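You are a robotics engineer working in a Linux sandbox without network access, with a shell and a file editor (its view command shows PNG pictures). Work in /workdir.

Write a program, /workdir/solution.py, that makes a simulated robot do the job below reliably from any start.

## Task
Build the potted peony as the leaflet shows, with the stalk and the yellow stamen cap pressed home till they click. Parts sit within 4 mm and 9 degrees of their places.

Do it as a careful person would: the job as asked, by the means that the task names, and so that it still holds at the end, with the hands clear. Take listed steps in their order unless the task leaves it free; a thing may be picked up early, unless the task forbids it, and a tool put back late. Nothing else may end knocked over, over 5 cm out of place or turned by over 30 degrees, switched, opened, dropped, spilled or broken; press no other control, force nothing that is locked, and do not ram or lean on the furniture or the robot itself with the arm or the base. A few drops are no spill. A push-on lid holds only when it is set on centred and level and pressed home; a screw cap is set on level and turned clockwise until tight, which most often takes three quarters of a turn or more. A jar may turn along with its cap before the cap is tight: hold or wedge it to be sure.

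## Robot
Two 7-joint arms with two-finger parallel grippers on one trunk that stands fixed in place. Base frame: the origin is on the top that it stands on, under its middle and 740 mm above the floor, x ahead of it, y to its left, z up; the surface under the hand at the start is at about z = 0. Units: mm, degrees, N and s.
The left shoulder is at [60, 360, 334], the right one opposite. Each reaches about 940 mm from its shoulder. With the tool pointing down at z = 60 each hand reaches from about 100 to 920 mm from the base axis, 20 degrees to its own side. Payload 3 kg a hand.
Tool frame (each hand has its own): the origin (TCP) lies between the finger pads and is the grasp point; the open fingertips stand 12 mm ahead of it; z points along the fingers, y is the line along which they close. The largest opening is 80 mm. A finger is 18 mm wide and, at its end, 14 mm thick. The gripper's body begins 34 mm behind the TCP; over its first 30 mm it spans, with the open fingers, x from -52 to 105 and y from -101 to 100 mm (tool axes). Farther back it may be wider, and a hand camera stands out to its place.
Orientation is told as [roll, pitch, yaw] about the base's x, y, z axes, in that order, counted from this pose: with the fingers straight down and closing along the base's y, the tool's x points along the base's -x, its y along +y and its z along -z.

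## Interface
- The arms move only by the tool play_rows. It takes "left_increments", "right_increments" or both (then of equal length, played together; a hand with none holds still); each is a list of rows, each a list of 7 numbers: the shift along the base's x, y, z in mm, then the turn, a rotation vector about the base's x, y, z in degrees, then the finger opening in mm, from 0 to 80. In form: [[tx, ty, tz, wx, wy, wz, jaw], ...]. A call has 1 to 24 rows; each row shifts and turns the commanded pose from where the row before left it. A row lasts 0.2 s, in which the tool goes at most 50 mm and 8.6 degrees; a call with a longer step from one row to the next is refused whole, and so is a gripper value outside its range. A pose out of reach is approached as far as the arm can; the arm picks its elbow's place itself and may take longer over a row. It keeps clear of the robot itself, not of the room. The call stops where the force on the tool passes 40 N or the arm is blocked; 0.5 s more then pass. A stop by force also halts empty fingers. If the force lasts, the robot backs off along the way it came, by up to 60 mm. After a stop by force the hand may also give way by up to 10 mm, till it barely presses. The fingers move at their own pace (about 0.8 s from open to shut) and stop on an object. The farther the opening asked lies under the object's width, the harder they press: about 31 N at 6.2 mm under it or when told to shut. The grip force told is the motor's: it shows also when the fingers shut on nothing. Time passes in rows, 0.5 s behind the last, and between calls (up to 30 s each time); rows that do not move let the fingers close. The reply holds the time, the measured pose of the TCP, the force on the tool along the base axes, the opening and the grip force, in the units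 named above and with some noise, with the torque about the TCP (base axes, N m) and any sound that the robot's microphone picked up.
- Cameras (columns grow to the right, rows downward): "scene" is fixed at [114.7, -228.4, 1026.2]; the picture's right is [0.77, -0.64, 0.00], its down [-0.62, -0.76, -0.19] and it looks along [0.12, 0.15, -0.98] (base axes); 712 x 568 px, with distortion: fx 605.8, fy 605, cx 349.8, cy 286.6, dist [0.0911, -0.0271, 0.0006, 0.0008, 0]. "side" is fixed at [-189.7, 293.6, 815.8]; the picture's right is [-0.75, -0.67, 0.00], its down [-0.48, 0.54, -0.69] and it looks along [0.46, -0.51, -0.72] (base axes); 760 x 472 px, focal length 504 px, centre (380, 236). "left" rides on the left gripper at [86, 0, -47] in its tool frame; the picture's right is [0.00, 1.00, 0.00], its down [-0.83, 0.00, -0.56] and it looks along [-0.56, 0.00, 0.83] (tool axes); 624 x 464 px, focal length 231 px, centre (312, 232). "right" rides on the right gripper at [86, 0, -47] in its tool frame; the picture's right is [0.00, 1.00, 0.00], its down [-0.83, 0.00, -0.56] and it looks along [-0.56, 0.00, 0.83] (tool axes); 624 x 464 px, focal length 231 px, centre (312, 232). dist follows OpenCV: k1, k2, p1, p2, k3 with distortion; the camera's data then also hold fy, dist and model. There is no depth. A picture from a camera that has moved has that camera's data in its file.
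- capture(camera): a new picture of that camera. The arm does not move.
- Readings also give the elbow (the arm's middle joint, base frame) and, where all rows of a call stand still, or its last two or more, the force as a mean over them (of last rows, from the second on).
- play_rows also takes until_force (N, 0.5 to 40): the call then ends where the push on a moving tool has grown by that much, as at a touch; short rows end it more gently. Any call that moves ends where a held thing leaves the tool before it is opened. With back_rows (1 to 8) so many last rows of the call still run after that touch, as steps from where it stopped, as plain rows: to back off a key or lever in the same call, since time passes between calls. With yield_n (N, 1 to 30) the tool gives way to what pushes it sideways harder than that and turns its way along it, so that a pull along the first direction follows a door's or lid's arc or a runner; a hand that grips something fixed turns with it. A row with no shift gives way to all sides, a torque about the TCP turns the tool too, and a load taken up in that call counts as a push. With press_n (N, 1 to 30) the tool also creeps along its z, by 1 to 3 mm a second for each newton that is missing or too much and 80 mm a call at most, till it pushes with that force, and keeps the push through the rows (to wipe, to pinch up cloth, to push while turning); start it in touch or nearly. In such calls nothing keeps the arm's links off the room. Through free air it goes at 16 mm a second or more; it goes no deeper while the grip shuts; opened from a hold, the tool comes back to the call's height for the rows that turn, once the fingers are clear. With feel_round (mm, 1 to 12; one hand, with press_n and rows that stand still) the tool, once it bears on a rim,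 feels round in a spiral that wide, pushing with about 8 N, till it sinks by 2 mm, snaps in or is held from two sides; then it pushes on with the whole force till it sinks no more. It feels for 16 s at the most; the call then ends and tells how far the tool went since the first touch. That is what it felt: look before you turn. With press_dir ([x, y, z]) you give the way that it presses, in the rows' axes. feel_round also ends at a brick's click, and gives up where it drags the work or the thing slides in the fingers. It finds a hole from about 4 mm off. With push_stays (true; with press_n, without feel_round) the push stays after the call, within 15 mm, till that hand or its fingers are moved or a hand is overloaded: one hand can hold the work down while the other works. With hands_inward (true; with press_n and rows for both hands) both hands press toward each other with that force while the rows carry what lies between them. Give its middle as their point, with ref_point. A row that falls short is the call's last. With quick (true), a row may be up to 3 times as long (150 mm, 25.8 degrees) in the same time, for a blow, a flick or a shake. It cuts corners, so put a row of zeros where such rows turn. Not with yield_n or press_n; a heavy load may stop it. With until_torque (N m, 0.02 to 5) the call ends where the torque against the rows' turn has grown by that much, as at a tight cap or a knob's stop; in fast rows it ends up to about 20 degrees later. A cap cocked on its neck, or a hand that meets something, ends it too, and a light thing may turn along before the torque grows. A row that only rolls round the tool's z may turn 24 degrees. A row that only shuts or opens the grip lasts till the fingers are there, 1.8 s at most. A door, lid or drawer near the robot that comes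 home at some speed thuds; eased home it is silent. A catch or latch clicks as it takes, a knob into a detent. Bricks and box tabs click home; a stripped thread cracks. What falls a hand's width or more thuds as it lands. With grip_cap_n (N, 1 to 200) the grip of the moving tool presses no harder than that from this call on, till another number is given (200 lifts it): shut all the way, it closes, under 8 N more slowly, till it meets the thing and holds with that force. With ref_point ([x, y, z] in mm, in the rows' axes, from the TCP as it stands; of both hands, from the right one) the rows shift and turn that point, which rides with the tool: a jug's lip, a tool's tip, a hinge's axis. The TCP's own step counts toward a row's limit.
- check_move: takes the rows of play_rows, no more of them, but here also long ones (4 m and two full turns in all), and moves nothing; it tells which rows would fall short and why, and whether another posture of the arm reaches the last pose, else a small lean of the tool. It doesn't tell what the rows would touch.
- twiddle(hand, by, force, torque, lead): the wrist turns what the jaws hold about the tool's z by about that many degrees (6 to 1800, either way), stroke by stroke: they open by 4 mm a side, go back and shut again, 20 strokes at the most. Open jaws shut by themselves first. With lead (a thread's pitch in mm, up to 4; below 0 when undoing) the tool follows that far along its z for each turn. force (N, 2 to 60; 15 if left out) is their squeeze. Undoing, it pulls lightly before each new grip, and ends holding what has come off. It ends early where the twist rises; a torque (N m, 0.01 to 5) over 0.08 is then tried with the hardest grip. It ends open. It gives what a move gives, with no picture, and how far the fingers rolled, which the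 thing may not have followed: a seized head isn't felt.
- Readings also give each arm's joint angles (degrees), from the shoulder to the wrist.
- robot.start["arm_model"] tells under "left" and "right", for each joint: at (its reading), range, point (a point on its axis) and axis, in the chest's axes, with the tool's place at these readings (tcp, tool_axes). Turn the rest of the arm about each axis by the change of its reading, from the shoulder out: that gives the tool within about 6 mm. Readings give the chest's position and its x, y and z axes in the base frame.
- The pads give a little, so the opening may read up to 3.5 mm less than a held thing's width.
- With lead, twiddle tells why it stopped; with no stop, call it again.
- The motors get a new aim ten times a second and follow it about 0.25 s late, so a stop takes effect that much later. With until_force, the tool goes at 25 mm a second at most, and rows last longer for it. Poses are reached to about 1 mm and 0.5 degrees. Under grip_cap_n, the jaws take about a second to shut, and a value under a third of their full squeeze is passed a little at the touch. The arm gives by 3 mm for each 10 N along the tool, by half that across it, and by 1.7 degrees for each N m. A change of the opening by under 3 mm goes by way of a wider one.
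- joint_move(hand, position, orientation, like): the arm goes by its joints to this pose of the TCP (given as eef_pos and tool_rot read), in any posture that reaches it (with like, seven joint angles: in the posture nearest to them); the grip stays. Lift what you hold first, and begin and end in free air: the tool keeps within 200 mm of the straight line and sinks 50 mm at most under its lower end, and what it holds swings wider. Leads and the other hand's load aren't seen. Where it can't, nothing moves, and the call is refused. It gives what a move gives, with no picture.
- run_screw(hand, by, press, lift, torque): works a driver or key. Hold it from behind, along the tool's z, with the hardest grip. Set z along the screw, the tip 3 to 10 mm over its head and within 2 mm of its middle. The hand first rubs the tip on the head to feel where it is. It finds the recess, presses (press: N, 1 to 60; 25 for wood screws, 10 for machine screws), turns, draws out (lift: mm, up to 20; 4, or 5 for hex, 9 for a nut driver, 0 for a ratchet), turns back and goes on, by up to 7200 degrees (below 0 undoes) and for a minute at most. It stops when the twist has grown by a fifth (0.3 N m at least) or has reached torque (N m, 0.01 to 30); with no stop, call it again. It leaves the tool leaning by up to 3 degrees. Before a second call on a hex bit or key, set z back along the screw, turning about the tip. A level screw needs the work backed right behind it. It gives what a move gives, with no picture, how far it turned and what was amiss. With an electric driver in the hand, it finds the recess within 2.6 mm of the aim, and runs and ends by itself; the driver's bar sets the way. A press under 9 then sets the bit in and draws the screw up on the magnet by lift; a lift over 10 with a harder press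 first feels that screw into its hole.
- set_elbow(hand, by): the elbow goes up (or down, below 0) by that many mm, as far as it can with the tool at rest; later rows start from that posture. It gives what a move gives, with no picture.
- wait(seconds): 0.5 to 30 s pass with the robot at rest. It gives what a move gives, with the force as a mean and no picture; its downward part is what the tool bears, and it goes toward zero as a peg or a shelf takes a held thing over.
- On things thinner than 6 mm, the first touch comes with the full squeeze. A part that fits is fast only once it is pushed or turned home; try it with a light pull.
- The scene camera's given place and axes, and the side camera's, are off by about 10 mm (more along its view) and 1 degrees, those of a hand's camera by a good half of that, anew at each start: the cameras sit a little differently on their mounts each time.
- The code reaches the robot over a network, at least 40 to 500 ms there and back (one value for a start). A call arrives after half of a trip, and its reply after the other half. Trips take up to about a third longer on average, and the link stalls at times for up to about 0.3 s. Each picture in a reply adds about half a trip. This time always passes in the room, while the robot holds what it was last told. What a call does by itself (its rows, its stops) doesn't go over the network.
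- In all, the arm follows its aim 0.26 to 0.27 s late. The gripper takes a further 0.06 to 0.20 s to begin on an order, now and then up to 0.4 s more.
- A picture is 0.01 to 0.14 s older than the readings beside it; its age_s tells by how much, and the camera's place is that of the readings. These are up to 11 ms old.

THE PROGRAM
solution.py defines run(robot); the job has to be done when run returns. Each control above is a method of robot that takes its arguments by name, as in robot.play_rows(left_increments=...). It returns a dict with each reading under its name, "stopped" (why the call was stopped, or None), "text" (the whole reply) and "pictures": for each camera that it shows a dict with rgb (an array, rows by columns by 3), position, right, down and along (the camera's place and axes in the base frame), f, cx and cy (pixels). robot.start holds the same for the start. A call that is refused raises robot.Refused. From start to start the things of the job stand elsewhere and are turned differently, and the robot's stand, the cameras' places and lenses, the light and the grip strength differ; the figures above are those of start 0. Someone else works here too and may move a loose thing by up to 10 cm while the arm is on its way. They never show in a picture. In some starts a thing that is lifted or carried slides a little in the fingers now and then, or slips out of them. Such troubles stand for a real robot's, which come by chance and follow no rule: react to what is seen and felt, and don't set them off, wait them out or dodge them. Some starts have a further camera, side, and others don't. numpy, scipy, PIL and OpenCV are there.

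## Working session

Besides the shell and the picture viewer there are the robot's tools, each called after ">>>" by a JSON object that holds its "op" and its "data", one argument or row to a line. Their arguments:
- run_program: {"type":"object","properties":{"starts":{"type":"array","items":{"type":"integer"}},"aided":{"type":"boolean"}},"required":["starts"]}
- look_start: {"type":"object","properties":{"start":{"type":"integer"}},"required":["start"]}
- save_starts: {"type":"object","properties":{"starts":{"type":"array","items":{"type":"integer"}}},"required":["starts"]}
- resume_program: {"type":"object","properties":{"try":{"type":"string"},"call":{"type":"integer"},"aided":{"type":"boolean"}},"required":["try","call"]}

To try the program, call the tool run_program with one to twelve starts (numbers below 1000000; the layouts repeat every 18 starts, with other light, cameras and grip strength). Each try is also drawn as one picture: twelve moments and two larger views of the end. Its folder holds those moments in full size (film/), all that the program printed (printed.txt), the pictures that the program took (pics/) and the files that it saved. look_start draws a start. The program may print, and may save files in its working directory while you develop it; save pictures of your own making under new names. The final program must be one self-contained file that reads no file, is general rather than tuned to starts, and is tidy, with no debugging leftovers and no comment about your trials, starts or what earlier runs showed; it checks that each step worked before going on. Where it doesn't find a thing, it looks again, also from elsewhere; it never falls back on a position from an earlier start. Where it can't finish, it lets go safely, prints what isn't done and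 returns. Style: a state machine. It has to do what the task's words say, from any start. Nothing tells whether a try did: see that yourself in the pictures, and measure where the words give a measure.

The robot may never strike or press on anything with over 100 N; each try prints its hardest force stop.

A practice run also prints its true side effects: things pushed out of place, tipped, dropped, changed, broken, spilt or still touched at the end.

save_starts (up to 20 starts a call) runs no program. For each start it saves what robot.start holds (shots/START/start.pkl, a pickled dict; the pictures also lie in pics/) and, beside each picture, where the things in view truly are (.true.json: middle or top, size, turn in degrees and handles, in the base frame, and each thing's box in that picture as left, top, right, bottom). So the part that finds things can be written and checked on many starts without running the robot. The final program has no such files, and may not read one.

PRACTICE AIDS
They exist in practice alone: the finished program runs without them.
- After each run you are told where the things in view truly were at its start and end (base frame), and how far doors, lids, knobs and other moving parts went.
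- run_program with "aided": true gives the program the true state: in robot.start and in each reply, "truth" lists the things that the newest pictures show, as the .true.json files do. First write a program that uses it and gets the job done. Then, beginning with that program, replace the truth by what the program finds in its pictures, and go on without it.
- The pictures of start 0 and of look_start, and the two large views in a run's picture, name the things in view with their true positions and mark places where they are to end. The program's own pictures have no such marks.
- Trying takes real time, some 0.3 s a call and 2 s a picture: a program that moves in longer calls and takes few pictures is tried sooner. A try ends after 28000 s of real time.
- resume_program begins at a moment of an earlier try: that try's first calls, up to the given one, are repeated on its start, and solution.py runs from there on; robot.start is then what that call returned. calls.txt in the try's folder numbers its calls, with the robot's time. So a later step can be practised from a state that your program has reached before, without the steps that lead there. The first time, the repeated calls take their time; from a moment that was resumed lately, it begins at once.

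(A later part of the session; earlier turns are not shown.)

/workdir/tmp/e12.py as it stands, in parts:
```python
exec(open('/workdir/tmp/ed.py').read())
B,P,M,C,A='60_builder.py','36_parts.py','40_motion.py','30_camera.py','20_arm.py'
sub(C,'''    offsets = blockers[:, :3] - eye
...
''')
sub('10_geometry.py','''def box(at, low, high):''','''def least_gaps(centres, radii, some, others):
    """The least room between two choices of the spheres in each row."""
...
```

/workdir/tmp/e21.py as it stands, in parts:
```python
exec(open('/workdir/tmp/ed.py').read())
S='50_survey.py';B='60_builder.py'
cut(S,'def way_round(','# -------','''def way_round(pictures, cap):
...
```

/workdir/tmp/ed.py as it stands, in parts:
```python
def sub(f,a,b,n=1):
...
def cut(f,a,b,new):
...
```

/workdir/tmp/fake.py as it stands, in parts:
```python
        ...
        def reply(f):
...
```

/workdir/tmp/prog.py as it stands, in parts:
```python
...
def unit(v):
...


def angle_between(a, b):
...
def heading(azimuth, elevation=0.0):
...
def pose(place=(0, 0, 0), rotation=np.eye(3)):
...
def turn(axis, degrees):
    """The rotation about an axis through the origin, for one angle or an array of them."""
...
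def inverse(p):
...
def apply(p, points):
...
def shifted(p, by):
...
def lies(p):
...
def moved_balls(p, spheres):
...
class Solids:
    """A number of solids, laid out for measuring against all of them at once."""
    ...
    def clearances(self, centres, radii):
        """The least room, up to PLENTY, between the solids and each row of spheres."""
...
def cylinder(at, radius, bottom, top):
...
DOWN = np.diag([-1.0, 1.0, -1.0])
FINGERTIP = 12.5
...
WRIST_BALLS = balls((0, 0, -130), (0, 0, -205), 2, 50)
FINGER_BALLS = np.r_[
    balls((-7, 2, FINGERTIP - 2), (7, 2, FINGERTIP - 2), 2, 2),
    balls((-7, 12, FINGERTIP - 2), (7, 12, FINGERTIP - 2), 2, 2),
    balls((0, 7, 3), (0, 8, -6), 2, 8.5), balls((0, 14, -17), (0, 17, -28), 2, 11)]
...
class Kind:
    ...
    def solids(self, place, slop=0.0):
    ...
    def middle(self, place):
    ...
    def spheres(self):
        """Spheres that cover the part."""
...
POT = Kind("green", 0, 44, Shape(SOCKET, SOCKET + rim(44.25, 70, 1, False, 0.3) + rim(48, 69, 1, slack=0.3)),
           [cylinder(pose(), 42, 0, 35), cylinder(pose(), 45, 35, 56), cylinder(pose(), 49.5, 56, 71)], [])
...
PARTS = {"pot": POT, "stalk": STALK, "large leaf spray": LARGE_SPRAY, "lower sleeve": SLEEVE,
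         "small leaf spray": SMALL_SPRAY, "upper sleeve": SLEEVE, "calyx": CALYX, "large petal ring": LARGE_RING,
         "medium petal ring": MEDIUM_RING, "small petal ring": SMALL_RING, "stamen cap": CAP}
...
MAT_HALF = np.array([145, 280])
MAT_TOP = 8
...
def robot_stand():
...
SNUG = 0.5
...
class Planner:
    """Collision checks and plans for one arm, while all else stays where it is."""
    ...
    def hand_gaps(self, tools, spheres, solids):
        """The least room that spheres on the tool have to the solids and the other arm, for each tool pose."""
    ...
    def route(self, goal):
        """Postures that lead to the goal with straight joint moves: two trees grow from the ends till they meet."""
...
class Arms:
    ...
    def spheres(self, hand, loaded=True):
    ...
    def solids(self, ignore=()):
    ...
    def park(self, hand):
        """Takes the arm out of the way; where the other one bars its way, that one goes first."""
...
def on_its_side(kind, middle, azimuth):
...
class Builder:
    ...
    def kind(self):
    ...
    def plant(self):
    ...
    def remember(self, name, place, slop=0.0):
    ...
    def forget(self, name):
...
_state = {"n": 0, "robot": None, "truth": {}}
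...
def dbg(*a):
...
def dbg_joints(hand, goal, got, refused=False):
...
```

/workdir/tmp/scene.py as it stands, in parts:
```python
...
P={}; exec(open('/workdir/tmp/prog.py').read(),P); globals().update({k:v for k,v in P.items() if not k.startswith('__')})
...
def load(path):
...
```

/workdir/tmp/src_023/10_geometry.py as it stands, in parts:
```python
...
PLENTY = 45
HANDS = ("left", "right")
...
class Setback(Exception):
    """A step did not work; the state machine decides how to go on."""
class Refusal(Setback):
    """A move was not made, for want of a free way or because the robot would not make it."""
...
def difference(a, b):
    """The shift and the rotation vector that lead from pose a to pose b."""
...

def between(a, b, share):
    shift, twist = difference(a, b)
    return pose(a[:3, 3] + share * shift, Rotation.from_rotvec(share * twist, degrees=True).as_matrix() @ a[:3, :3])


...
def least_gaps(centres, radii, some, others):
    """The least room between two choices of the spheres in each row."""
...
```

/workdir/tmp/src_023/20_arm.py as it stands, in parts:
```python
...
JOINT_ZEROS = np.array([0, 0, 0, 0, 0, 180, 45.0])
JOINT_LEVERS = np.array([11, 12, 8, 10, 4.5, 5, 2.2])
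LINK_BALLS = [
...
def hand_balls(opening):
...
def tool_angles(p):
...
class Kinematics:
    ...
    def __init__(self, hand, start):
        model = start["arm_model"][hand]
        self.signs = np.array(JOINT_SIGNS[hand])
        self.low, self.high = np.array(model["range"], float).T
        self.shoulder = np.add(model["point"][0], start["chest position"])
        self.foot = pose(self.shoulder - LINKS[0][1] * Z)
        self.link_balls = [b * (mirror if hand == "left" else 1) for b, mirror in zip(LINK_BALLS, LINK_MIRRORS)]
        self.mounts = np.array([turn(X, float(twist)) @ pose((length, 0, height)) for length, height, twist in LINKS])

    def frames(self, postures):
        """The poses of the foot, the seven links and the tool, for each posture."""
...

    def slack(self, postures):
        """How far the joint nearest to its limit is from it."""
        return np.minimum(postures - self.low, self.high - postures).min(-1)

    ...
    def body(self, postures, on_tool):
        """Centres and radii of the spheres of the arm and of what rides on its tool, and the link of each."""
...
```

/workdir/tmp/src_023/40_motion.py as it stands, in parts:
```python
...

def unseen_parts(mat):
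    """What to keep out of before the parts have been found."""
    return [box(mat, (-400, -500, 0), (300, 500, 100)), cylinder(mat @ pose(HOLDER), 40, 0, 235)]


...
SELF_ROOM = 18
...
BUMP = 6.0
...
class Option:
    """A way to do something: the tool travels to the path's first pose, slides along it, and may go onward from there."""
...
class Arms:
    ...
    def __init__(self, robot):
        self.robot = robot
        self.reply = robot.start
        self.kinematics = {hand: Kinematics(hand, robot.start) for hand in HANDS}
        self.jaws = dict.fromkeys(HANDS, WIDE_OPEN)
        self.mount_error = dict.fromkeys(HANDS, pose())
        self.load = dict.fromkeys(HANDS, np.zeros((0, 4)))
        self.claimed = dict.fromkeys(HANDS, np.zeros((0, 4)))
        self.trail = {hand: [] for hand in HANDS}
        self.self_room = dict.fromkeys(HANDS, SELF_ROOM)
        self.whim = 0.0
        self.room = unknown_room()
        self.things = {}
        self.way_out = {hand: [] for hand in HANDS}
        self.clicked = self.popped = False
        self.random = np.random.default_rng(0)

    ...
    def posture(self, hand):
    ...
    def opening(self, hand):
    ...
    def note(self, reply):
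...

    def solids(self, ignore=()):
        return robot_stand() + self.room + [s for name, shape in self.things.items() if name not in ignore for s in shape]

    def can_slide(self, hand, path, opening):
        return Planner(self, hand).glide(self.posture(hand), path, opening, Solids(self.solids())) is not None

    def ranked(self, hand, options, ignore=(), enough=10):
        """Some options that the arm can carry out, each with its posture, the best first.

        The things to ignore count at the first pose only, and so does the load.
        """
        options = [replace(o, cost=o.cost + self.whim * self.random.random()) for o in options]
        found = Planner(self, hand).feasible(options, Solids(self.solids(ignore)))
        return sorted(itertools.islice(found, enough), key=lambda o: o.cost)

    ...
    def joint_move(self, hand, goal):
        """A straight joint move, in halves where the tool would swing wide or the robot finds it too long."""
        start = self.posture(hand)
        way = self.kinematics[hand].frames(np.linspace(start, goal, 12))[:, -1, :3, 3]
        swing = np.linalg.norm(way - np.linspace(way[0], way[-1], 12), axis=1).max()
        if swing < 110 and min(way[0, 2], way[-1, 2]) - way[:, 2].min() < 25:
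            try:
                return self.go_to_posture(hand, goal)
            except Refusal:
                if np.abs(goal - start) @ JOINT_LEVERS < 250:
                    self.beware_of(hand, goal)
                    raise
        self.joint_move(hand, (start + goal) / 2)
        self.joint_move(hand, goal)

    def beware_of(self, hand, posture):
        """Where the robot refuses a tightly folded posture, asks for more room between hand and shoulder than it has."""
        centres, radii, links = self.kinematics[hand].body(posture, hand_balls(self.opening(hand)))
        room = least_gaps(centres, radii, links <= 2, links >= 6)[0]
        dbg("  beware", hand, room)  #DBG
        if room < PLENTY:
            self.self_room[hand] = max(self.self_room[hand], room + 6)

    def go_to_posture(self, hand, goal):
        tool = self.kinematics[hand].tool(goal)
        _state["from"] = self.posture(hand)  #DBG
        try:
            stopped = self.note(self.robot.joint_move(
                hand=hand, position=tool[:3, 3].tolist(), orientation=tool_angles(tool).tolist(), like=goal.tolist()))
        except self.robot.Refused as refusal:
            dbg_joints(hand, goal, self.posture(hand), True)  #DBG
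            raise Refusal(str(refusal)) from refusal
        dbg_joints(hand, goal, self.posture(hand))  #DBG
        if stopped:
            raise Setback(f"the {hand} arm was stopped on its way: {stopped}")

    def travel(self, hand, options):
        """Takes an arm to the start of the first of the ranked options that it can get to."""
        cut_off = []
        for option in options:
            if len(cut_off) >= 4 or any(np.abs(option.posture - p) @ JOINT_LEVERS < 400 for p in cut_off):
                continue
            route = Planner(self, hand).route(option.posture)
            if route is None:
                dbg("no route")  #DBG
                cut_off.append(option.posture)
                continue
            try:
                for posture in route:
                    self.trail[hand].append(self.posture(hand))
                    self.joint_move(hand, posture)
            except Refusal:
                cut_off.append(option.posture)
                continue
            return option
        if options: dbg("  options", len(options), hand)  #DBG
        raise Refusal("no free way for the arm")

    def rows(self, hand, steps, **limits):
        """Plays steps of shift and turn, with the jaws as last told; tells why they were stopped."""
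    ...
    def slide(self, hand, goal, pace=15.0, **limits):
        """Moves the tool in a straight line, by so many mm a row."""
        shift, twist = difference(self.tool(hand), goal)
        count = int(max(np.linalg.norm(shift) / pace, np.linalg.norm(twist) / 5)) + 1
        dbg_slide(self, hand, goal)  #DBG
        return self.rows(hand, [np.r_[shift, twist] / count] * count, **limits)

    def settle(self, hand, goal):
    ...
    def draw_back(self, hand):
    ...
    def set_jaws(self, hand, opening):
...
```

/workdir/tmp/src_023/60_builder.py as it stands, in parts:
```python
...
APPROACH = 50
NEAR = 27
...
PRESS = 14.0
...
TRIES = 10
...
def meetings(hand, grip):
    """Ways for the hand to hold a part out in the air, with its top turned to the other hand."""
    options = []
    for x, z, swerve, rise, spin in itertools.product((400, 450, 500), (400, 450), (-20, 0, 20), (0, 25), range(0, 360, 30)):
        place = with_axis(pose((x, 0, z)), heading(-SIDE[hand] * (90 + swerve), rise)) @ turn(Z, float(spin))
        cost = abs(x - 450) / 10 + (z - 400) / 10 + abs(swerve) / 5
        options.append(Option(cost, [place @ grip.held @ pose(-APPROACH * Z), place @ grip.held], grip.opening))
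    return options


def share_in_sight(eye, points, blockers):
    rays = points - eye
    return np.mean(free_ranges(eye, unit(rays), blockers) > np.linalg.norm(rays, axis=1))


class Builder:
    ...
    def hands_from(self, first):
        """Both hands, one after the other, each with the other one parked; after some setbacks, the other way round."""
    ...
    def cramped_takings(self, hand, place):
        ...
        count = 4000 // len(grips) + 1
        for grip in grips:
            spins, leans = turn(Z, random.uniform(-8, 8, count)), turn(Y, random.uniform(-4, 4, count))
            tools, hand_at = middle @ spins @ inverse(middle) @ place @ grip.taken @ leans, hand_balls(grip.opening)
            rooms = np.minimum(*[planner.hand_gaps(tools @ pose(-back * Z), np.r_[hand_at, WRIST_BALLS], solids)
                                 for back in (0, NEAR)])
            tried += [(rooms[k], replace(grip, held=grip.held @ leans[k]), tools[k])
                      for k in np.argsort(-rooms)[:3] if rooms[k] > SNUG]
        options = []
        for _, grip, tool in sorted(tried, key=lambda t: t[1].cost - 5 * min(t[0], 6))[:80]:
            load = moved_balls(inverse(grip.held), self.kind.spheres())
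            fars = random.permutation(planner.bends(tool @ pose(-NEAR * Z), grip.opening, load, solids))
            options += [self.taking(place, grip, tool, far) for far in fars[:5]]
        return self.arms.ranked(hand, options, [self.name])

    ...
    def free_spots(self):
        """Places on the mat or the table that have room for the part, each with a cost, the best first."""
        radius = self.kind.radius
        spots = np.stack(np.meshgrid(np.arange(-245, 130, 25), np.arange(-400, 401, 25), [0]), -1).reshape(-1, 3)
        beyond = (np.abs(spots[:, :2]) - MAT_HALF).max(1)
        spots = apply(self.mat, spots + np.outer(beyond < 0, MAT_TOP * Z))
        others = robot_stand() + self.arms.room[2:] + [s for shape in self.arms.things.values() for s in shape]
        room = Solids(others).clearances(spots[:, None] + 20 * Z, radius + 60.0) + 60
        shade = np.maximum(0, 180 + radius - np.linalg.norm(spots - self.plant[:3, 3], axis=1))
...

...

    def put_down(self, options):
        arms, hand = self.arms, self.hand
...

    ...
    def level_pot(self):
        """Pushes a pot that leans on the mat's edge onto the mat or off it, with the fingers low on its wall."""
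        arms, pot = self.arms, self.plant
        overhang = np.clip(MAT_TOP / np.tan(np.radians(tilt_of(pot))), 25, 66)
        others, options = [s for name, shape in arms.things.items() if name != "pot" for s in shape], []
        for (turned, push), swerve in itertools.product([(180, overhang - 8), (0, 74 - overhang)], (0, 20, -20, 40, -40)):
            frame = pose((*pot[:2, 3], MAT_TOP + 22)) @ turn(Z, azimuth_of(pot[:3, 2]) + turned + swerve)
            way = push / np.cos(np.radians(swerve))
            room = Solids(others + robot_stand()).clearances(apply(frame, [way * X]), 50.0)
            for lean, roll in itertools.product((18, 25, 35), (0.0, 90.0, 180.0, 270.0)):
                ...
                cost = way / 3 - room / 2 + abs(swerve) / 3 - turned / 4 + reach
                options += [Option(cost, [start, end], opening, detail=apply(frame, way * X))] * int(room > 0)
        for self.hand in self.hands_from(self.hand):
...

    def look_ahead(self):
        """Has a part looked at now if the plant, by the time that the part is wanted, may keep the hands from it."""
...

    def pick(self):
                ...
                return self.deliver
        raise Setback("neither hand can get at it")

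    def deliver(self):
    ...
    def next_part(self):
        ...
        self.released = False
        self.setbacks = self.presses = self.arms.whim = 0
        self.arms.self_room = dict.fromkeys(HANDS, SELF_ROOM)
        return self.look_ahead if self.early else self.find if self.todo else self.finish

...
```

```bash
cd /workdir; cat tmp/ed.py; cat > tmp/e1.py <<'E'
exec(open('/workdir/tmp/ed.py').read())
sub('20_arm.py','''JOINT_LEVERS = np''','''LEAN_BACK = 55
JOINT_LEVERS = np''')
sub('20_arm.py','''        self.low, self.high = np.array(model["range"], float).T
''','''        self.low, self.high = np.array(model["range"], float).T
        self.low[1] = max(self.low[1], -LEAN_BACK)
''')
sub('20_arm.py','''    def slack(self, postures):''','''    def elbow(self, posture):
        return self.frames(posture)[0, 4, :3, 3]

    def slack(self, postures):''')
cut('40_motion.py','''        if swing < 110 and min(way[0, 2]''','''    def travel(self''','''        if swing < 110 and min(way[0, 2], way[-1, 2]) - way[:, 2].min() < 25:
            if self.go_to_posture(hand, goal):
                return
            if np.abs(goal - start) @ JOINT_LEVERS < 250:
                self.beware_of(hand, goal)
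                raise Refusal("the robot refuses the move")
        self.joint_move(hand, (start + goal) / 2)
        self.joint_move(hand, goal)

    def beware_of(self, hand, posture):
        """Where the robot balks at a tightly folded posture, asks for more room between hand and shoulder than it has."""
        centres, radii, links = self.kinematics[hand].body(posture, hand_balls(self.opening(hand)))
        room = least_gaps(centres, radii, links <= 2, links >= 6)[0]
        dbg("  beware", hand, room)  #DBG
        if room < PLENTY:
            self.self_room[hand] = max(self.self_room[hand], room + 6)

    def go_to_posture(self, hand, goal):
        """Tells whether the robot made the move."""
        arm = self.kinematics[hand]
        tool = arm.tool(goal)
        _state["from"] = self.posture(hand)  #DBG
        try:
            stopped = self.note(self.robot.joint_move(
                hand=hand, position=tool[:3, 3].tolist(), orientation=tool_angles(tool).tolist(), like=goal.tolist()))
        except self.robot.Refused:
            dbg_joints(hand, goal, self.posture(hand), True)  #DBG
            return False
        dbg_joints(hand, goal, self.posture(hand))  #DBG
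        if stopped:
            raise Setback(f"the {hand} arm was stopped on its way: {stopped}")
        if np.linalg.norm(arm.elbow(self.posture(hand)) - arm.elbow(goal)) > 40:
            raise Refusal("the arm took another posture")
        return True

''')
sub('40_motion.py','''        return self.rows(hand, [np.r_[shift, twist] / count] * count, **limits)
''','''        stopped = self.rows(hand, [np.r_[shift, twist] / count] * count, **limits)
        if not stopped and np.linalg.norm(difference(self.tool(hand), goal)[0]) > 3:
            self.beware_of(hand, self.posture(hand))
            self.out_of_reach[hand].append(goal)
        return stopped
''')
sub('40_motion.py','''        self.self_room = dict.fromkeys(HANDS, SELF_ROOM)
        self.whim = 0.0
''','''        self.self_room = dict.fromkeys(HANDS, SELF_ROOM)
        self.out_of_reach = {hand: [] for hand in HANDS}
        self.whim = 0.0
''')
sub('40_motion.py','''        options = [replace(o, cost=o.cost + self.whim * self.random.random()) for o in options]
''','''        options = [replace(o, cost=o.cost + self.whim * self.random.random()) for o in options
                   if not any(alike(p, missed) for missed in self.out_of_reach[hand] for p in o.path)]
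''')
sub('40_motion.py','''    def can_slide(self''','''    def start_afresh(self):
        """Drops what the setbacks of one step have taught."""
        self.self_room = dict.fromkeys(HANDS, SELF_ROOM)
        self.out_of_reach = {hand: [] for hand in HANDS}
        self.whim = 0.0

    def can_slide(self''')
sub('10_geometry.py','''def between(a, b, share):''','''def alike(a, b):
    return np.linalg.norm(a[:3, 3] - b[:3, 3]) < 4 and np.abs(a[:3, :3] - b[:3, :3]).max() < 0.08


def between(a, b, share):''')
sub('60_builder.py','''        self.setbacks = self.presses = self.arms.whim = 0
        self.arms.self_room = dict.fromkeys(HANDS, SELF_ROOM)
''','''        self.setbacks = self.presses = 0
        self.arms.start_afresh()
''')
E
python3 tmp/e1.py; python3 build.py lib; cat tmp/fake.py | head -60; cat src/dev_probe.py
```

```text
def sub(f,a,b,n=1):
    f='/workdir/src/'+f; s=open(f).read(); assert s.count(a)>=1,(f,a); open(f,'w').write(s.replace(a,b) if n==0 else s.replace(a,b,n))
def cut(f,a,b,new):
    f='/workdir/src/'+f; s=open(f).read(); i=s.index(a); j=s.index(b,i) if b else len(s); open(f,'w').write(s[:i]+new+s[j:])
"""kinematic stand-in for the robot, to catch plain bugs offline"""
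import pickle,sys,json,glob,numpy as np
def make(P,s):
    class Fake:
        class Refused(Exception): pass
        def __init__(f):
            f.start=pickle.load(open(f'/workdir/shots/{s}/start.pkl','rb')); f.K={h:P['Kinematics'](h,f.start) for h in P['HANDS']}
            f.q={h:np.array(f.start[h+'_joint angles']) for h in P['HANDS']}; f.op={h:80 for h in P['HANDS']}; f.t=0
            tr=[]
            for g in glob.glob(f'/workdir/shots/{s}/pics/*.true.json'):
                t=json.load(open(g)); tr+=t if isinstance(t,list) else t['things']
            f.start['truth']=tr
        def reply(f):
            f.t+=1; o={'stopped':None,'time':f.t}
            for h in f.q:
                T=f.K[h].tool(f.q[h]); o[h+'_eef_pos']=T[:3,3].tolist(); o[h+'_tool_rot']=P['tool_angles'](T).tolist(); o[h+'_joint angles']=f.q[h].tolist(); o[h+'_opening']=f.op[h]; o[h+'_force']=[0,0,0]
            return o
        def joint_move(f,hand,position,orientation,like): f.q[hand]=np.array(like); return f.reply()
        def play_rows(f,**k):
            for h in f.q:
                for r in k.get(h+'_increments',[]):
                    T=f.K[h].tool(f.q[h]); T=P['pose'](T[:3,3]+r[:3],P['Rotation'].from_rotvec(r[3:6],degrees=True).as_matrix()@T[:3,:3]); q=f.K[h].follow(f.q[h],[T]); f.op[h]=r[6]
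                    if q is None: print('fake: rows fell short',f.q[h].round()) if not np.array_equal(f.q[h],getattr(f,'l',0)) else 0; f.l=f.q[h]; break
                    f.q[h]=q[0]
            return f.reply()
        def capture(f,camera):
            C=f.K[camera].tool(f.q[camera])@P['LENS']; p=dict(f.start['pictures'][camera]); p.update(position=C[:3,3],right=C[:3,0],down=C[:3,1],along=C[:3,2])
            return {'pictures':{camera:p},'truth':None}
    return Fake()
if __name__=='__main__':
    P={}; exec(open('/workdir/tmp/prog.py').read(),P); s=int(sys.argv[1]); f=make(P,s)
    print(P['LENS'].round(2))
    st=[t for t in f.start['truth'] if t['name']=='flower stalk'][0]['centre']
    P['find_mat']=lambda p:P['pose']((st[0]-116,st[1]+251,0)); P['calibrate']=lambda p:dict.fromkeys(P['HANDS'],np.eye(4))
    P['_state']['robot']=P['Spy'](f,save=False); P['_run'](P['_state']['robot'])


def probe_flip(robot, names):
    b = Builder(robot); arms = b.arms
    b.get_bearings(); b.find(); b.todo.pop(0)
    b.stays_in_reach = lambda p: False
    def steps(state, until):
        for _ in range(16):
            if state is None or state.__name__ in until: return state
            try:
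                dbg_state(b, state); was, state = state.__name__, state()
                if was == "find" and state.__name__ == "next_part": state = b.pick
            except Setback as e:
                print(b.name, e); state = b.recover; b.setbacks = min(b.setbacks, 2)
    for name in names:
      try:
        b.early = [name]; b.setbacks = 0; kind = b.kind
        if steps(b.find, ["deliver", "finish", "next_part"]).__name__ != "deliver": continue
        giver, taker = b.hand, OTHER[b.hand]; arms.park(taker)
        places = [(c + h / 2 + (180 - abs(t)) / 2, pose(s + h * Z) @ turn(Z, float(a)) @ turn(Y, float(t)) @ turn(Z, az - azimuth_of(b.grip.held[:3, 3])))
                  for c, s in b.free_spots()[:8] for a in range(0, 360, 30) for h in (55, 70, 100, 130, 160) for t in (-110, -125, -140, -155, 110, 125, 140, 155) for az in (0., 90.)]
        o = arms.travel(giver, arms.ranked(giver, [Option(c, [p @ b.grip.held], detail=p) for c, p in places]))
        dbg("drop from", o.detail)
        b.let_go(); arms.set_jaws(giver, 80); arms.rest(giver, 3); b.remember(name, pose((*o.detail[:2, 3], 8)), 15)
        dbg("now overturned")
        b.setbacks = 0
        steps(b.find, ["next_part", "finish"])
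        if b.grip: b.put_down(b.puttings())
      except Setback as e:
        print("probe", name, e)
        if b.grip and not b.holds_part(): b.let_go()
        if b.grip: return


def run(robot):
    x = np.dot([t for t in robot.truth if t["name"] == "leaflet"][0]["centre"], [1, 10, 0])
    probe_flip(robot, MODES[min(MODES, key=lambda k: abs(k - x))])


MODES = {728: ["large petal ring", "medium petal ring"], 252: ["calyx", "stamen cap", "lower sleeve"], 625: ["small petal ring", "large leaf spray"], 1625: ["medium petal ring", "small petal ring"]}
```

```bash
cd /workdir; cat > tmp/e2.py <<'E'
exec(open('/workdir/tmp/ed.py').read())
cut('60_builder.py','''        for grip in grips:
            spins, leans''','''        options = []
        for _, grip, tool in sorted''','''        for grip in grips:
            grip = replace(grip, opening=(2 * grip.opening + grip.width) / 3)
            spins, tweaks = turn(Z, random.uniform(-8, 8, count)), turn(Y, random.uniform(-4, 4, count))
            tweaks[:, 2, 3] = random.uniform(-3.5, 0, count)
            tools, hand_at = middle @ spins @ inverse(middle) @ place @ grip.taken @ tweaks, hand_balls(grip.opening)
            rooms = np.minimum(*[planner.hand_gaps(tools @ pose(-back * Z), np.r_[hand_at, WRIST_BALLS], solids)
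                                 for back in (0, NEAR)])
            merits = np.minimum(rooms, 6) + tweaks[:, 2, 3] / 2
            tried += [(merits[k], replace(grip, held=grip.held @ tweaks[k]), tools[k])
                      for k in np.argsort(-merits)[:3] if rooms[k] > SNUG]
''')
sub('60_builder.py','''t[1].cost - 5 * min(t[0], 6))''','''t[1].cost - 5 * t[0])''')
E
python3 tmp/e2.py; python3 build.py lib; cat > tmp/v2.py <<'E'
import sys; sys.path.insert(0,'/workdir/tmp')
from scene import *
for room in (18,34):
    b=load('runs/023_start48/s084.pkl'); place=b.places[b.name]
    b.arms.self_room=dict.fromkeys(HANDS,room)
    for h in HANDS: b.arms.park(h)
    for tk in b.good_takings,b.takings,b.cramped_takings:
        for h in HANDS:
            t=time.time(); o=tk(h,place)
            print(room,tk.__name__,h,len(o),[(x.path[-1][:3,3].round().tolist(),round(x.cost)) for x in o[:4]],'%.1f'%(time.time()-t))
E
OMP_NUM_THREADS=1 python3 tmp/v2.py | grep -v '^\[' | cut -c1-220
```

```text
state pick ['medium petal ring'] right setbacks 0
18 good_takings left 0 [] 0.1
18 good_takings right 1 [([195.0, -374.0, 30.0], 52)] 0.6
18 takings left 0 [] 0.1
18 takings right 1 [([195.0, -374.0, 30.0], 52)] 0.4
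18 cramped_takings left 10 [([221.0, -327.0, 33.0], 45), ([221.0, -327.0, 33.0], 45), ([221.0, -327.0, 33.0], 45), ([221.0, -327.0, 33.0], 45)] 4.5
18 cramped_takings right 6 [([194.0, -375.0, 31.0], 52), ([197.0, -374.0, 31.0], 52), ([191.0, -375.0, 31.0], 55), ([191.0, -375.0, 31.0], 57)] 8.1
state pick ['medium petal ring'] right setbacks 0
34 good_takings left 0 [] 0.1
34 good_takings right 0 [] 0.3
34 takings left 0 [] 0.1
34 takings right 0 [] 0.3
34 cramped_takings left 10 [([221.0, -326.0, 34.0], 44), ([221.0, -326.0, 34.0], 44), ([221.0, -326.0, 34.0], 44), ([221.0, -326.0, 34.0], 44)] 3.7
34 cramped_takings right 0 [] 6.2
```

```bash
cd /workdir; cat > tmp/mc.py <<'E'
import sys; sys.path.insert(0,'/workdir/tmp')
from scene import *
import glob,pickle,io,contextlib
P['dbg']=lambda *a:None
files=[f for f in sorted(glob.glob('runs/02[13]_*/s*.pkl')) if (d:=pickle.load(open(f,'rb')))['state']=='pick' and not d['b']['early'] and d['b']['todo'][0]!='stalk']
def trial(seed):
    r=np.random.default_rng(seed); f=files[r.integers(len(files))]
    with contextlib.redirect_stdout(io.StringIO()): b=load(f)
    b.arms.start_afresh(); b.setbacks=0; k=b.kind; p0=b.places[b.name]; b.forget(b.name)
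    others=Solids(robot_stand()+b.arms.room[2:]+[s for n,p in b.places.items() for s in PARTS[n].solids(p)]+[cylinder(pose((60,360*s,0)),82,0,150) for s in (1,-1)])
    mode='move' if seed%2 else 'drop'
    for _ in range(500):
        c=k.middle(p0)*[1,1,0]
        if mode=='drop': c=c+r.random()*(b.plant[:3,3]*[1,1,0]-c)
        c=c+heading(r.uniform(0,360))*100*np.sqrt(r.random())
        beyond=(np.abs(apply(inverse(b.mat),c))[:2]-MAT_HALF).max()
        if -9<beyond<k.radius*.8+3 or c[0]<90: continue
        c[2]=MAT_TOP*(beyond<0)
        place=on_its_side(k,c+k.radius*Z,r.uniform(0,360)) if k.rolls and mode=='drop' and r.random()<.7 else pose(c)@turn(Z,r.uniform(0,360))
        sp=moved_balls(place,k.spheres())
        if others.clearances(sp[:,:3],sp[:,3]-4)>0: break
    else: return None
    b.remember(b.name,place)
    for h in HANDS: b.arms.park(h)
    return b,f,mode,place
def how(b,place):
    for tk in b.takings,b.cramped_takings:
        for h in HANDS:
            o=tk(h,place)
            if o and any(Planner(b.arms,h).route(x.posture) for x in o[:3]): return tk.__name__
if __name__=='__main__':
  for seed in range(int(sys.argv[1]),int(sys.argv[2])):
    t=trial(seed)
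    if not t: continue
    b,f,mode,place=t; res=how(b,place); c=b.kind.middle(place)
    near=sorted((round(float(Solids(ss).clearances(c[None],0.))-b.kind.radius),n) for n,ss in b.arms.things.items() if n!=b.name)[:2]
    print(seed,f[5:],mode,b.name,'lying' if lies(place) else 'up',c.round(),'mat',apply(inverse(b.mat),c)[:2].round(),'plant %.0f'%np.linalg.norm((c-b.plant[:3,3])[:2]),near,'=>',res,flush=True)
E
(OMP_NUM_THREADS=1 timeout 560 python3 tmp/mc.py 0 400 > tmp/mc1.txt 2>&1 &); OMP_NUM_THREADS=1 timeout 560 python3 tmp/mc.py 400 800 > tmp/mc2.txt 2>&1; sleep 3; cat tmp/mc[12].txt | awk '{print $NF}' | sort | uniq -c; grep -h None tmp/mc[12].txt | cut -c1-200
```

```text
     26 None
     24 cramped_takings
    622 takings
5 023_start47/s062.pkl move upper sleeve up [313.  43.  20.] mat [-52.  43.] plant 52 [(3, 'pot'), (38, 'calyx')] => None
12 023_start46/s041.pkl drop lower sleeve lying [200.  61.   7.] mat [-165.   61.] plant 59 [(10, 'pot'), (38, 'calyx')] => None
24 021_start45/s042.pkl drop lower sleeve lying [428.  22.  15.] mat [63. 22.] plant 85 [(36, 'pot'), (38, 'calyx')] => None
120 021_start43/s118.pkl drop stamen cap lying [302. -59.  16.] mat [-63. -59.] plant 58 [(8, 'pot'), (37, 'calyx')] => None
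148 021_start37/s082.pkl drop calyx up [144.  11.   7.] mat [-171.  -39.] plant 113 [(18, 'large leaf spray'), (18, 'large petal ring')] => None
150 023_start40/s067.pkl drop calyx up [229.  46.  15.] mat [-86.  -4.] plant 85 [(-4, 'small petal ring'), (16, 'pot')] => None
256 021_start45/s132.pkl drop stamen cap lying [413.  -5.  16.] mat [48. -5.] plant 68 [(18, 'pot'), (37, 'calyx')] => None
294 021_start37/s123.pkl drop stamen cap lying [294.  -1.  16.] mat [-21. -51.] plant 55 [(5, 'pot'), (37, 'calyx')] => None
296 021_start37/s073.pkl drop upper sleeve lying [294. -46.  15.] mat [-21. -96.] plant 91 [(34, 'large petal ring'), (38, 'calyx')] => None
318 021_start37/s123.pkl drop stamen cap lying [323.  30.  16.] mat [  8. -20.] plant 70 [(20, 'pot'), (37, 'calyx')] => None
403 023_start47/s044.pkl move lower sleeve up [ 402. -137.   20.] mat [  37. -137.] plant 150 [(-7, 'large petal ring'), (38, 'calyx')] => None
442 023_start40/s103.pkl drop stamen cap up [364.  48.  18.] mat [49. -2.] plant 51 [(1, 'pot'), (37, 'calyx')] => None
496 021_start38/s127.pkl drop stamen cap lying [381.  63.  16.] mat [16. 63.] plant 72 [(22, 'pot'), (37, 'calyx')] => None
506 023_start42/s115.pkl drop stamen cap lying [487. -36.  16.] mat [ 122. -136.] plant 135 [(37, 'calyx'), (37, 'large leaf spray')] => None
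512 021_start44/s057.pkl drop upper sleeve lying [320.  -3.  15.] mat [-45.  47.] plant 63 [(14, 'pot'), (38, 'calyx')] => None
514 023_start50/s105.pkl drop stamen cap lying [335.  72.  16.] mat [-30. 122.] plant 56 [(6, 'pot'), (37, 'calyx')] => None
517 023_start42/s115.pkl move stamen cap up [ 684. -142.   10.] mat [ 319. -242.] plant 332 [(37, 'calyx'), (37, 'large leaf spray')] => None
542 023_start53/s039.pkl drop lower sleeve lying [ 376. -115.   15.] mat [  11. -115.] plant 119 [(-2, 'large petal ring'), (38, 'calyx')] => None
566 023_start46/s041.pkl drop lower sleeve lying [194. 122.   7.] mat [-171.  122.] plant 116 [(9, 'small leaf spray'), (38, 'calyx')] => None
602 021_start39/s077.pkl drop upper sleeve lying [359.  53.  15.] mat [ -6. -47.] plant 71 [(22, 'pot'), (38, 'calyx')] => None
616 021_start45/s068.pkl drop upper sleeve lying [350. -78.  15.] mat [-15. -78.] plant 78 [(29, 'pot'), (38, 'calyx')] => None
648 021_start37/s051.pkl drop lower sleeve lying [293. 137.  15.] mat [-22.  87.] plant 108 [(24, 'small petal ring'), (38, 'calyx')] => None
705 021_start39/s127.pkl move stamen cap up [ 626. -131.   10.] mat [ 261. -231.] plant 393 [(37, 'calyx'), (37, 'large leaf spray')] => None
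728 023_start48/s057.pkl drop upper sleeve lying [ 301. -150.   15.] mat [-64. -50.] plant 64 [(15, 'pot'), (38, 'calyx')] => None
734 021_start43/s109.pkl drop small petal ring up [167. -65.   8.] mat [-198.  -65.] plant 80 [(10, 'pot'), (17, 'calyx')] => None
744 023_start52/s107.pkl drop stamen cap lying [419. -73.  16.] mat [104. -73.] plant 81 [(31, 'pot'), (37, 'calyx')] => None
```

```bash
cd /workdir; for d in runs/0[12]*_start*; do grep -n -E "left the tool|not in the fingers" $d/printed.txt | while IFS=: read n rest; do echo "${d:5} $(head -$n $d/printed.txt | grep -E '\] (pick|carry|aim|thread|move_aside|hand_over) ' | tail -1 | cut -c1-60) | $(head -$n $d/printed.txt | grep -E ' shut ' | tail -1 | cut -c1-14) | $(echo $rest | sed 's/play_rows stopped in//; s/the held thing left the tool; the comma//' | cut -c1-130)"; done; done | tail -40
```

```text
010_start17  |    shut 15.1 2 | STOP stopped in row 5 (right hand): nded pose is now the measured one
014_start1  |  | [297.8 c3] STOPPED joint_move stopped (left hand): nded pose is now the measured one None
017_start17 [436.4 c278] carry ['upper sleeve'] left cpu 102 | [435.1 c277]   | [442.6 c282] STOPPED joint_move stopped (left hand): nded pose is now the measured one None
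017_start17 [436.4 c278] carry ['upper sleeve'] left cpu 102 | [435.1 c277]   | upper sleeve: the left arm was stopped on its way: stopped (left hand): nded pose is now the measured one
017_start9 [593.2 c322] carry ['upper sleeve'] left cpu 117 | [591.5 c321]   | [598.8 c324] STOPPED joint_move stopped (left hand): nded pose is now the measured one None
017_start9 [593.2 c322] carry ['upper sleeve'] left cpu 117 | [591.5 c321]   | upper sleeve: the left arm was stopped on its way: stopped (left hand): nded pose is now the measured one
018_start18 [456.2 c242] carry ['small leaf spray'] left s49 cpu 126 | [453.4 c240]   | [457.8 c243] STOPPED joint_move stopped (left hand): nded pose [([270.3, 182.1, 77.6], 0.1)] None
018_start18 [456.2 c242] carry ['small leaf spray'] left s49 cpu 126 | [453.4 c240]   | small leaf spray: the left arm was stopped on its way: stopped (left hand): nded pose is now the measured one
018_start33 [730.3 c438] move_aside ['small leaf spray'] left s76 cpu 20 | [706.1 c420]   | [743.5 c440] STOPPED joint_move stopped (left hand): nded pose [([455.5, 246.9, 155.9], 0.0)] None
018_start33 [730.3 c438] move_aside ['small leaf spray'] left s76 cpu 20 | [706.1 c420]   | small leaf spray: the left arm was stopped on its way: stopped (left hand): nded pose is now the measured one
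018_start33 [816.8 c484] pick ['small leaf spray'] left s84 cpu 238 | [839.3 c494]   | small leaf spray: it is not in the fingers, which read 0.0 mm
018_start33 [856.7 c504] pick ['small leaf spray'] left s87 cpu 247 | [878.1 c513]   | small leaf spray: it is not in the fingers, which read 0.0 mm
020_start5 [147.9 c73] pick ['large petal ring'] right s2 cpu 59 | [255.5 c130] s | [273.9 c139] STOPPED  row 5 (left hand): n [([295.4, 150.0, 53.8], 0.0)] None
020_start5 [326.8 c165] hand_over ['large petal ring'] left s6 cpu 73 | [323.8 c163]   | [330.9 c166] STOPPED joint_move stopped (left hand): nded pose [([483.4, 80.9, 188.0], 0.2)] None
020_start5 [326.8 c165] hand_over ['large petal ring'] left s6 cpu 73 | [323.8 c163]   | large petal ring the left arm was stopped on its way: stopped (left hand): nded pose is now the measured one
020_start5 [353.7 c178] pick ['medium petal ring'] right s9 cpu 80 | [451.7 c228] s | [453.1 c229] STOPPED  row 1 (left hand): n [([396.9, 5.9, 395.2], 0.0)] None
020_start5 [353.7 c178] pick ['medium petal ring'] right s9 cpu 80 | [451.7 c228] s | probe medium petal ring it is not in the fingers, which read 0.0 mm
021_start36 [325.3 c162] carry ['large leaf spray'] left s38 cpu 119 | [322.6 c160]   | [328.1 c163] STOPPED joint_move stopped (left hand): nded pose [([500.6, 85.0, 294.8], 0.0)] None
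021_start36 [325.3 c162] carry ['large leaf spray'] left s38 cpu 119 | [322.6 c160]   | large leaf spray: the left arm was stopped on its way: stopped (left hand): nded pose is now the measured one
021_start36 [738.9 c376] pick ['upper sleeve'] left s72 cpu 198 | [757.0 c386]   | [759.3 c388] STOPPED  row 1 (left hand): n [([172.5, 57.5, 38.2], 0.0)] None
022_start8 [241.9 c119] pick ['calyx'] left s9 cpu 79 | [270.6 c131]   | [280.6 c134] STOPPED joint_move stopped (left hand): nded pose [([429.5, 147.8, 149.7], 0.0)] None
022_start8 [241.9 c119] pick ['calyx'] left s9 cpu 79 | [270.6 c131]   | probe calyx the left arm was stopped on its way: stopped (left hand): nded pose is now the measured one
023_start42 [1223.9 c622] move_aside ['stamen cap'] right s118 cpu 282 | [1219.5 c620]  | [1231.7 c626] STOPPED  row 2 (right hand):  [([345.1, -124.1, 37.8], 0.0)] None
```

```bash
cd /workdir; cat > tmp/e3.py <<'E'
exec(open('/workdir/tmp/ed.py').read())
sub('60_builder.py','''    def put_down(self, options):''','''    def nudgings(self, spots):
        """Ways to push the part along the ground to one of these spots, with the shut fingertips."""
        kind, place = self.kind, self.places[self.name]
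        middle = kind.middle(place)
        foot = middle * [1, 1, 0] + MAT_TOP * Z * (beyond_mat(self.mat, middle) < 0)
        reach = max(kind.radius, kind.length / 2 * lies(place))
        others = Solids(robot_stand() + self.arms.room[2:] + self.arms.shapes([self.name]))
        ways = []
        for cost, spot in spots:
            track = np.linspace(foot, spot, 10)
            room = others.clearances(track[:, None] + 10 * Z, kind.radius)
            climbs = spot[2] > foot[2] + 1 or (np.diff(beyond_mat(self.mat, track) < 0) * (foot[2] < 1)).any()
            if 30 < np.linalg.norm(spot - foot) < 150 and room.min() > min(room[0] - 1, 4) and not climbs:
                ways.append((cost + np.linalg.norm(spot - foot) / 4 + 5 * (foot[2] - spot[2]), (spot - foot) * [1, 1, 0]))
        options = []
        for (cost, way), slant, aside in itertools.product(ways[:16], SLANTS, (0, -6, 6)):
            behind = unit(way) * (reach + 20 + kind.height / 3) + aside * np.cross(unit(way), Z)
            start = shifted(slant, foot - behind + (12 if kind.radius > 27 else 2.5) * Z)
            end = shifted(start, way + unit(way) * (10 + kind.height / 3))
            if slant[:3, 2] @ unit(way) > -0.35:
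                options.append(Option(cost + abs(aside) + angle_between(slant[:3, 2], -Z) / 3,
                                      [start @ pose(-APPROACH * Z), start, end], 0.0, [end @ pose(-APPROACH * Z)],
                                      shifted(place, way)))
        return options

    def push(self, options):
        """Moves the part with the fingertips, in the best of these ways that either hand has room for."""
        arms = self.arms
        for self.hand in self.hands_from(self.hand):
            if ranked := arms.ranked(self.hand, options, [self.name]):
                arms.set_jaws(self.hand, max(option.opening for option in ranked))
                option = arms.travel(self.hand, ranked)
                arms.set_jaws(self.hand, option.opening)
                for last, goal in zip(option.path, option.path[1:]):
                    arms.way_out[self.hand].insert(0, last)
                    stopped = arms.slide(self.hand, goal, 4, until_force=PRESS if self.kind is POT else BUMP)
                    dbg("  pushed", difference(goal, arms.tool(self.hand))[0], arms.reply[self.hand + "_force"])  #DBG
                    if stopped:
                        break
                else:
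                    arms.way_out[self.hand] = list(option.onward) or arms.way_out[self.hand]
                self.remember(self.name, option.detail, 10)
                arms.draw_back(self.hand)
                self.setbacks += 1
                return self.find if self.setbacks < TRIES else self.finish
        raise Setback("there is no room to push it")

    def put_down(self, options):''')
cut('60_builder.py','''                options += [Option(cost, [start, end], opening''','''    def look_ahead(self):''','''                options += [Option(cost, [start, end], opening, detail=pose(apply(frame, way * X) - 26 * Z))] * int(room > 0)
        return self.push(options)

''')
sub('60_builder.py','''        others, options = [s for name, shape in arms.things.items() if name != "pot" for s in shape], []
''','''        others, options = Solids(robot_stand() + self.arms.shapes(["pot"])), []
''')
sub('60_builder.py','''        arms, pot = self.arms, self.plant
        overhang''','''        pot = self.plant
        overhang''')
sub('60_builder.py','''Solids(others + robot_stand()).clearances(apply(frame, [way * X]), 50.0)''','''others.clearances(apply(frame, [way * X]), 50.0)''')
sub('60_builder.py','''        raise Setback("neither hand can get at it")
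''','''        return self.nudge

    def nudge(self):
        """Pushes a part that neither hand can get at to where there is more room."""
        return self.push(self.nudgings(self.free_spots()))
''')
sub('60_builder.py','''        others = robot_stand() + self.arms.room[2:] + [s for shape in self.arms.things.values() for s in shape]
''','''        others = robot_stand() + self.arms.room[2:] + self.arms.shapes([self.name])
''')
sub('60_builder.py','''        spots = np.stack(np.meshgrid(np.arange(-245, 130, 25), np.arange(-400, 401, 25), [0]), -1).reshape(-1, 3)
        beyond = (np.abs(spots[:, :2]) - MAT_HALF).max(1)
        spots = apply(self.mat, spots + np.outer(beyond < 0, MAT_TOP * Z))
''','''        spots = np.stack(np.meshgrid(np.arange(-245, 130, 25), np.arange(-400, 401, 25), [0]), -1).reshape(-1, 3)
        spots = apply(self.mat, spots)
        beyond = beyond_mat(self.mat, spots)
        spots[beyond < 0, 2] = MAT_TOP
''')
sub('40_motion.py','''    def solids(self, ignore=()):
        return robot_stand() + self.room + [s for name, shape in self.things.items() if name not in ignore for s in shape]
''','''    def shapes(self, ignore=()):
        return [solid for name, shape in self.things.items() if name not in ignore for solid in shape]

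    def solids(self, ignore=()):
        return robot_stand() + self.room + self.shapes(ignore)
''')
sub('40_motion.py','''def unseen_parts(mat):''','''def beyond_mat(mat, points):
    return (np.abs(apply(inverse(mat), points)[..., :2]) - MAT_HALF).max(-1)


def unseen_parts(mat):''')
sub('60_builder.py','''def share_in_sight(eye''','''def on_its_tips(tool):
    """The tool pose shifted so that the shut fingers stand on the origin."""
    fingers = moved_balls(tool, hand_balls(0.0)[-2 * len(FINGER_BALLS):])
    return shifted(tool, -apply(tool, FINGERTIP * Z) * [1, 1, 0] - (fingers[:, 2] - fingers[:, 3]).min() * Z)


SLANTS = [on_its_tips(turn(Z, float(azimuth)) @ turn(Y, float(lean)) @ pose(rotation=DOWN) @ turn(Z, float(roll)))
          for lean in (0, 18, 32, 46, 58) for azimuth in range(0, 360 if lean else 1, 30) for roll in range(0, 360, 30)
          if lean < 30 or roll % 180 in (0, 30, 150)]


def share_in_sight(eye''')
E
python3 tmp/e3.py; python3 build.py lib; cat > tmp/mc3.py <<'E'
import sys; sys.path.insert(0,'/workdir/tmp')
from mc import *
seeds=[int(l.split()[0]) for f in ('tmp/mc1.txt','tmp/mc2.txt') for l in open(f) if l.strip().endswith('None')]
for seed in seeds[int(sys.argv[1])::2]:
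    b,f,mode,place=trial(seed); c=b.kind.middle(place); t=time.time()
    opts=b.nudgings(b.free_spots()); t1=time.time(); out=[]
    for h in HANDS:
        r=b.arms.ranked(h,opts,[b.name]); out.append(len(r))
        if r:
            o=r[0]; b.remember(b.name,o.detail); out+=[(o.detail[:3,3]-place[:3,3]).round(),'lean %.0f'%angle_between(o.path[0][:3,2],-Z),'route',bool(Planner(b.arms,h).route(o.posture)),'t %.0f'%(time.time()-t1),how(b,o.detail)]; break
    print(seed,b.name,'lying' if lies(place) else 'up','plant %.0f'%np.linalg.norm((c-b.plant[:3,3])[:2]),len(opts),'%.1f'%(t1-t),*out,'%.0f'%(time.time()-t1),flush=True)
E
(OMP_NUM_THREADS=1 timeout 560 python3 tmp/mc3.py 0 > tmp/mc3a.txt 2>&1 &); OMP_NUM_THREADS=1 timeout 560 python3 tmp/mc3.py 1 > tmp/mc3b.txt 2>&1; sleep 20; cat tmp/mc3[ab].txt | cut -c1-200
```

```text
5 upper sleeve up plant 52 14526 4.3 0 0 7
24 lower sleeve lying plant 85 14472 3.9 0 0 8
148 calyx up plant 113 0 0.0 0 0 0
256 stamen cap lying plant 68 14490 5.3 0 0 11
296 upper sleeve lying plant 91 14436 6.8 0 0 10
403 lower sleeve up plant 150 14544 5.6 0 0 21
496 stamen cap lying plant 72 14490 3.8 4 [-111.   37.    0.] lean 32 route True t 5 takings 6
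512 upper sleeve lying plant 63 14472 5.5 0 0 10
517 stamen cap up plant 332 0 0.1 0 0 0
566 lower sleeve lying plant 116 0 0.1 0 0 0
616 upper sleeve lying plant 78 14508 6.2 0 0 10
705 stamen cap up plant 393 0 0.1 0 0 0
734 small petal ring up plant 80 0 0.0 0 0 0
12 lower sleeve lying plant 59 0 0.1 0 0 0
120 stamen cap lying plant 58 14508 6.3 0 0 8
150 calyx up plant 85 11826 3.0 0 0 7
294 stamen cap lying plant 55 14436 7.7 0 0 12
318 stamen cap lying plant 70 14472 6.0 5 [  22. -130.    0.] lean 32 route True t 6 takings 7
442 stamen cap up plant 51 14472 6.9 0 0 13
506 stamen cap lying plant 135 14490 4.6 0 10 [-92. -64.   0.] lean 18 route True t 10 takings 10
514 stamen cap lying plant 56 14472 5.7 0 0 11
542 lower sleeve lying plant 119 14526 6.6 0 0 9
602 upper sleeve lying plant 71 14562 5.6 0 0 9
648 lower sleeve lying plant 108 14508 5.2 0 0 11
728 upper sleeve lying plant 64 14454 5.1 0 0 9
744 stamen cap lying plant 81 14436 4.9 0 0 8
```

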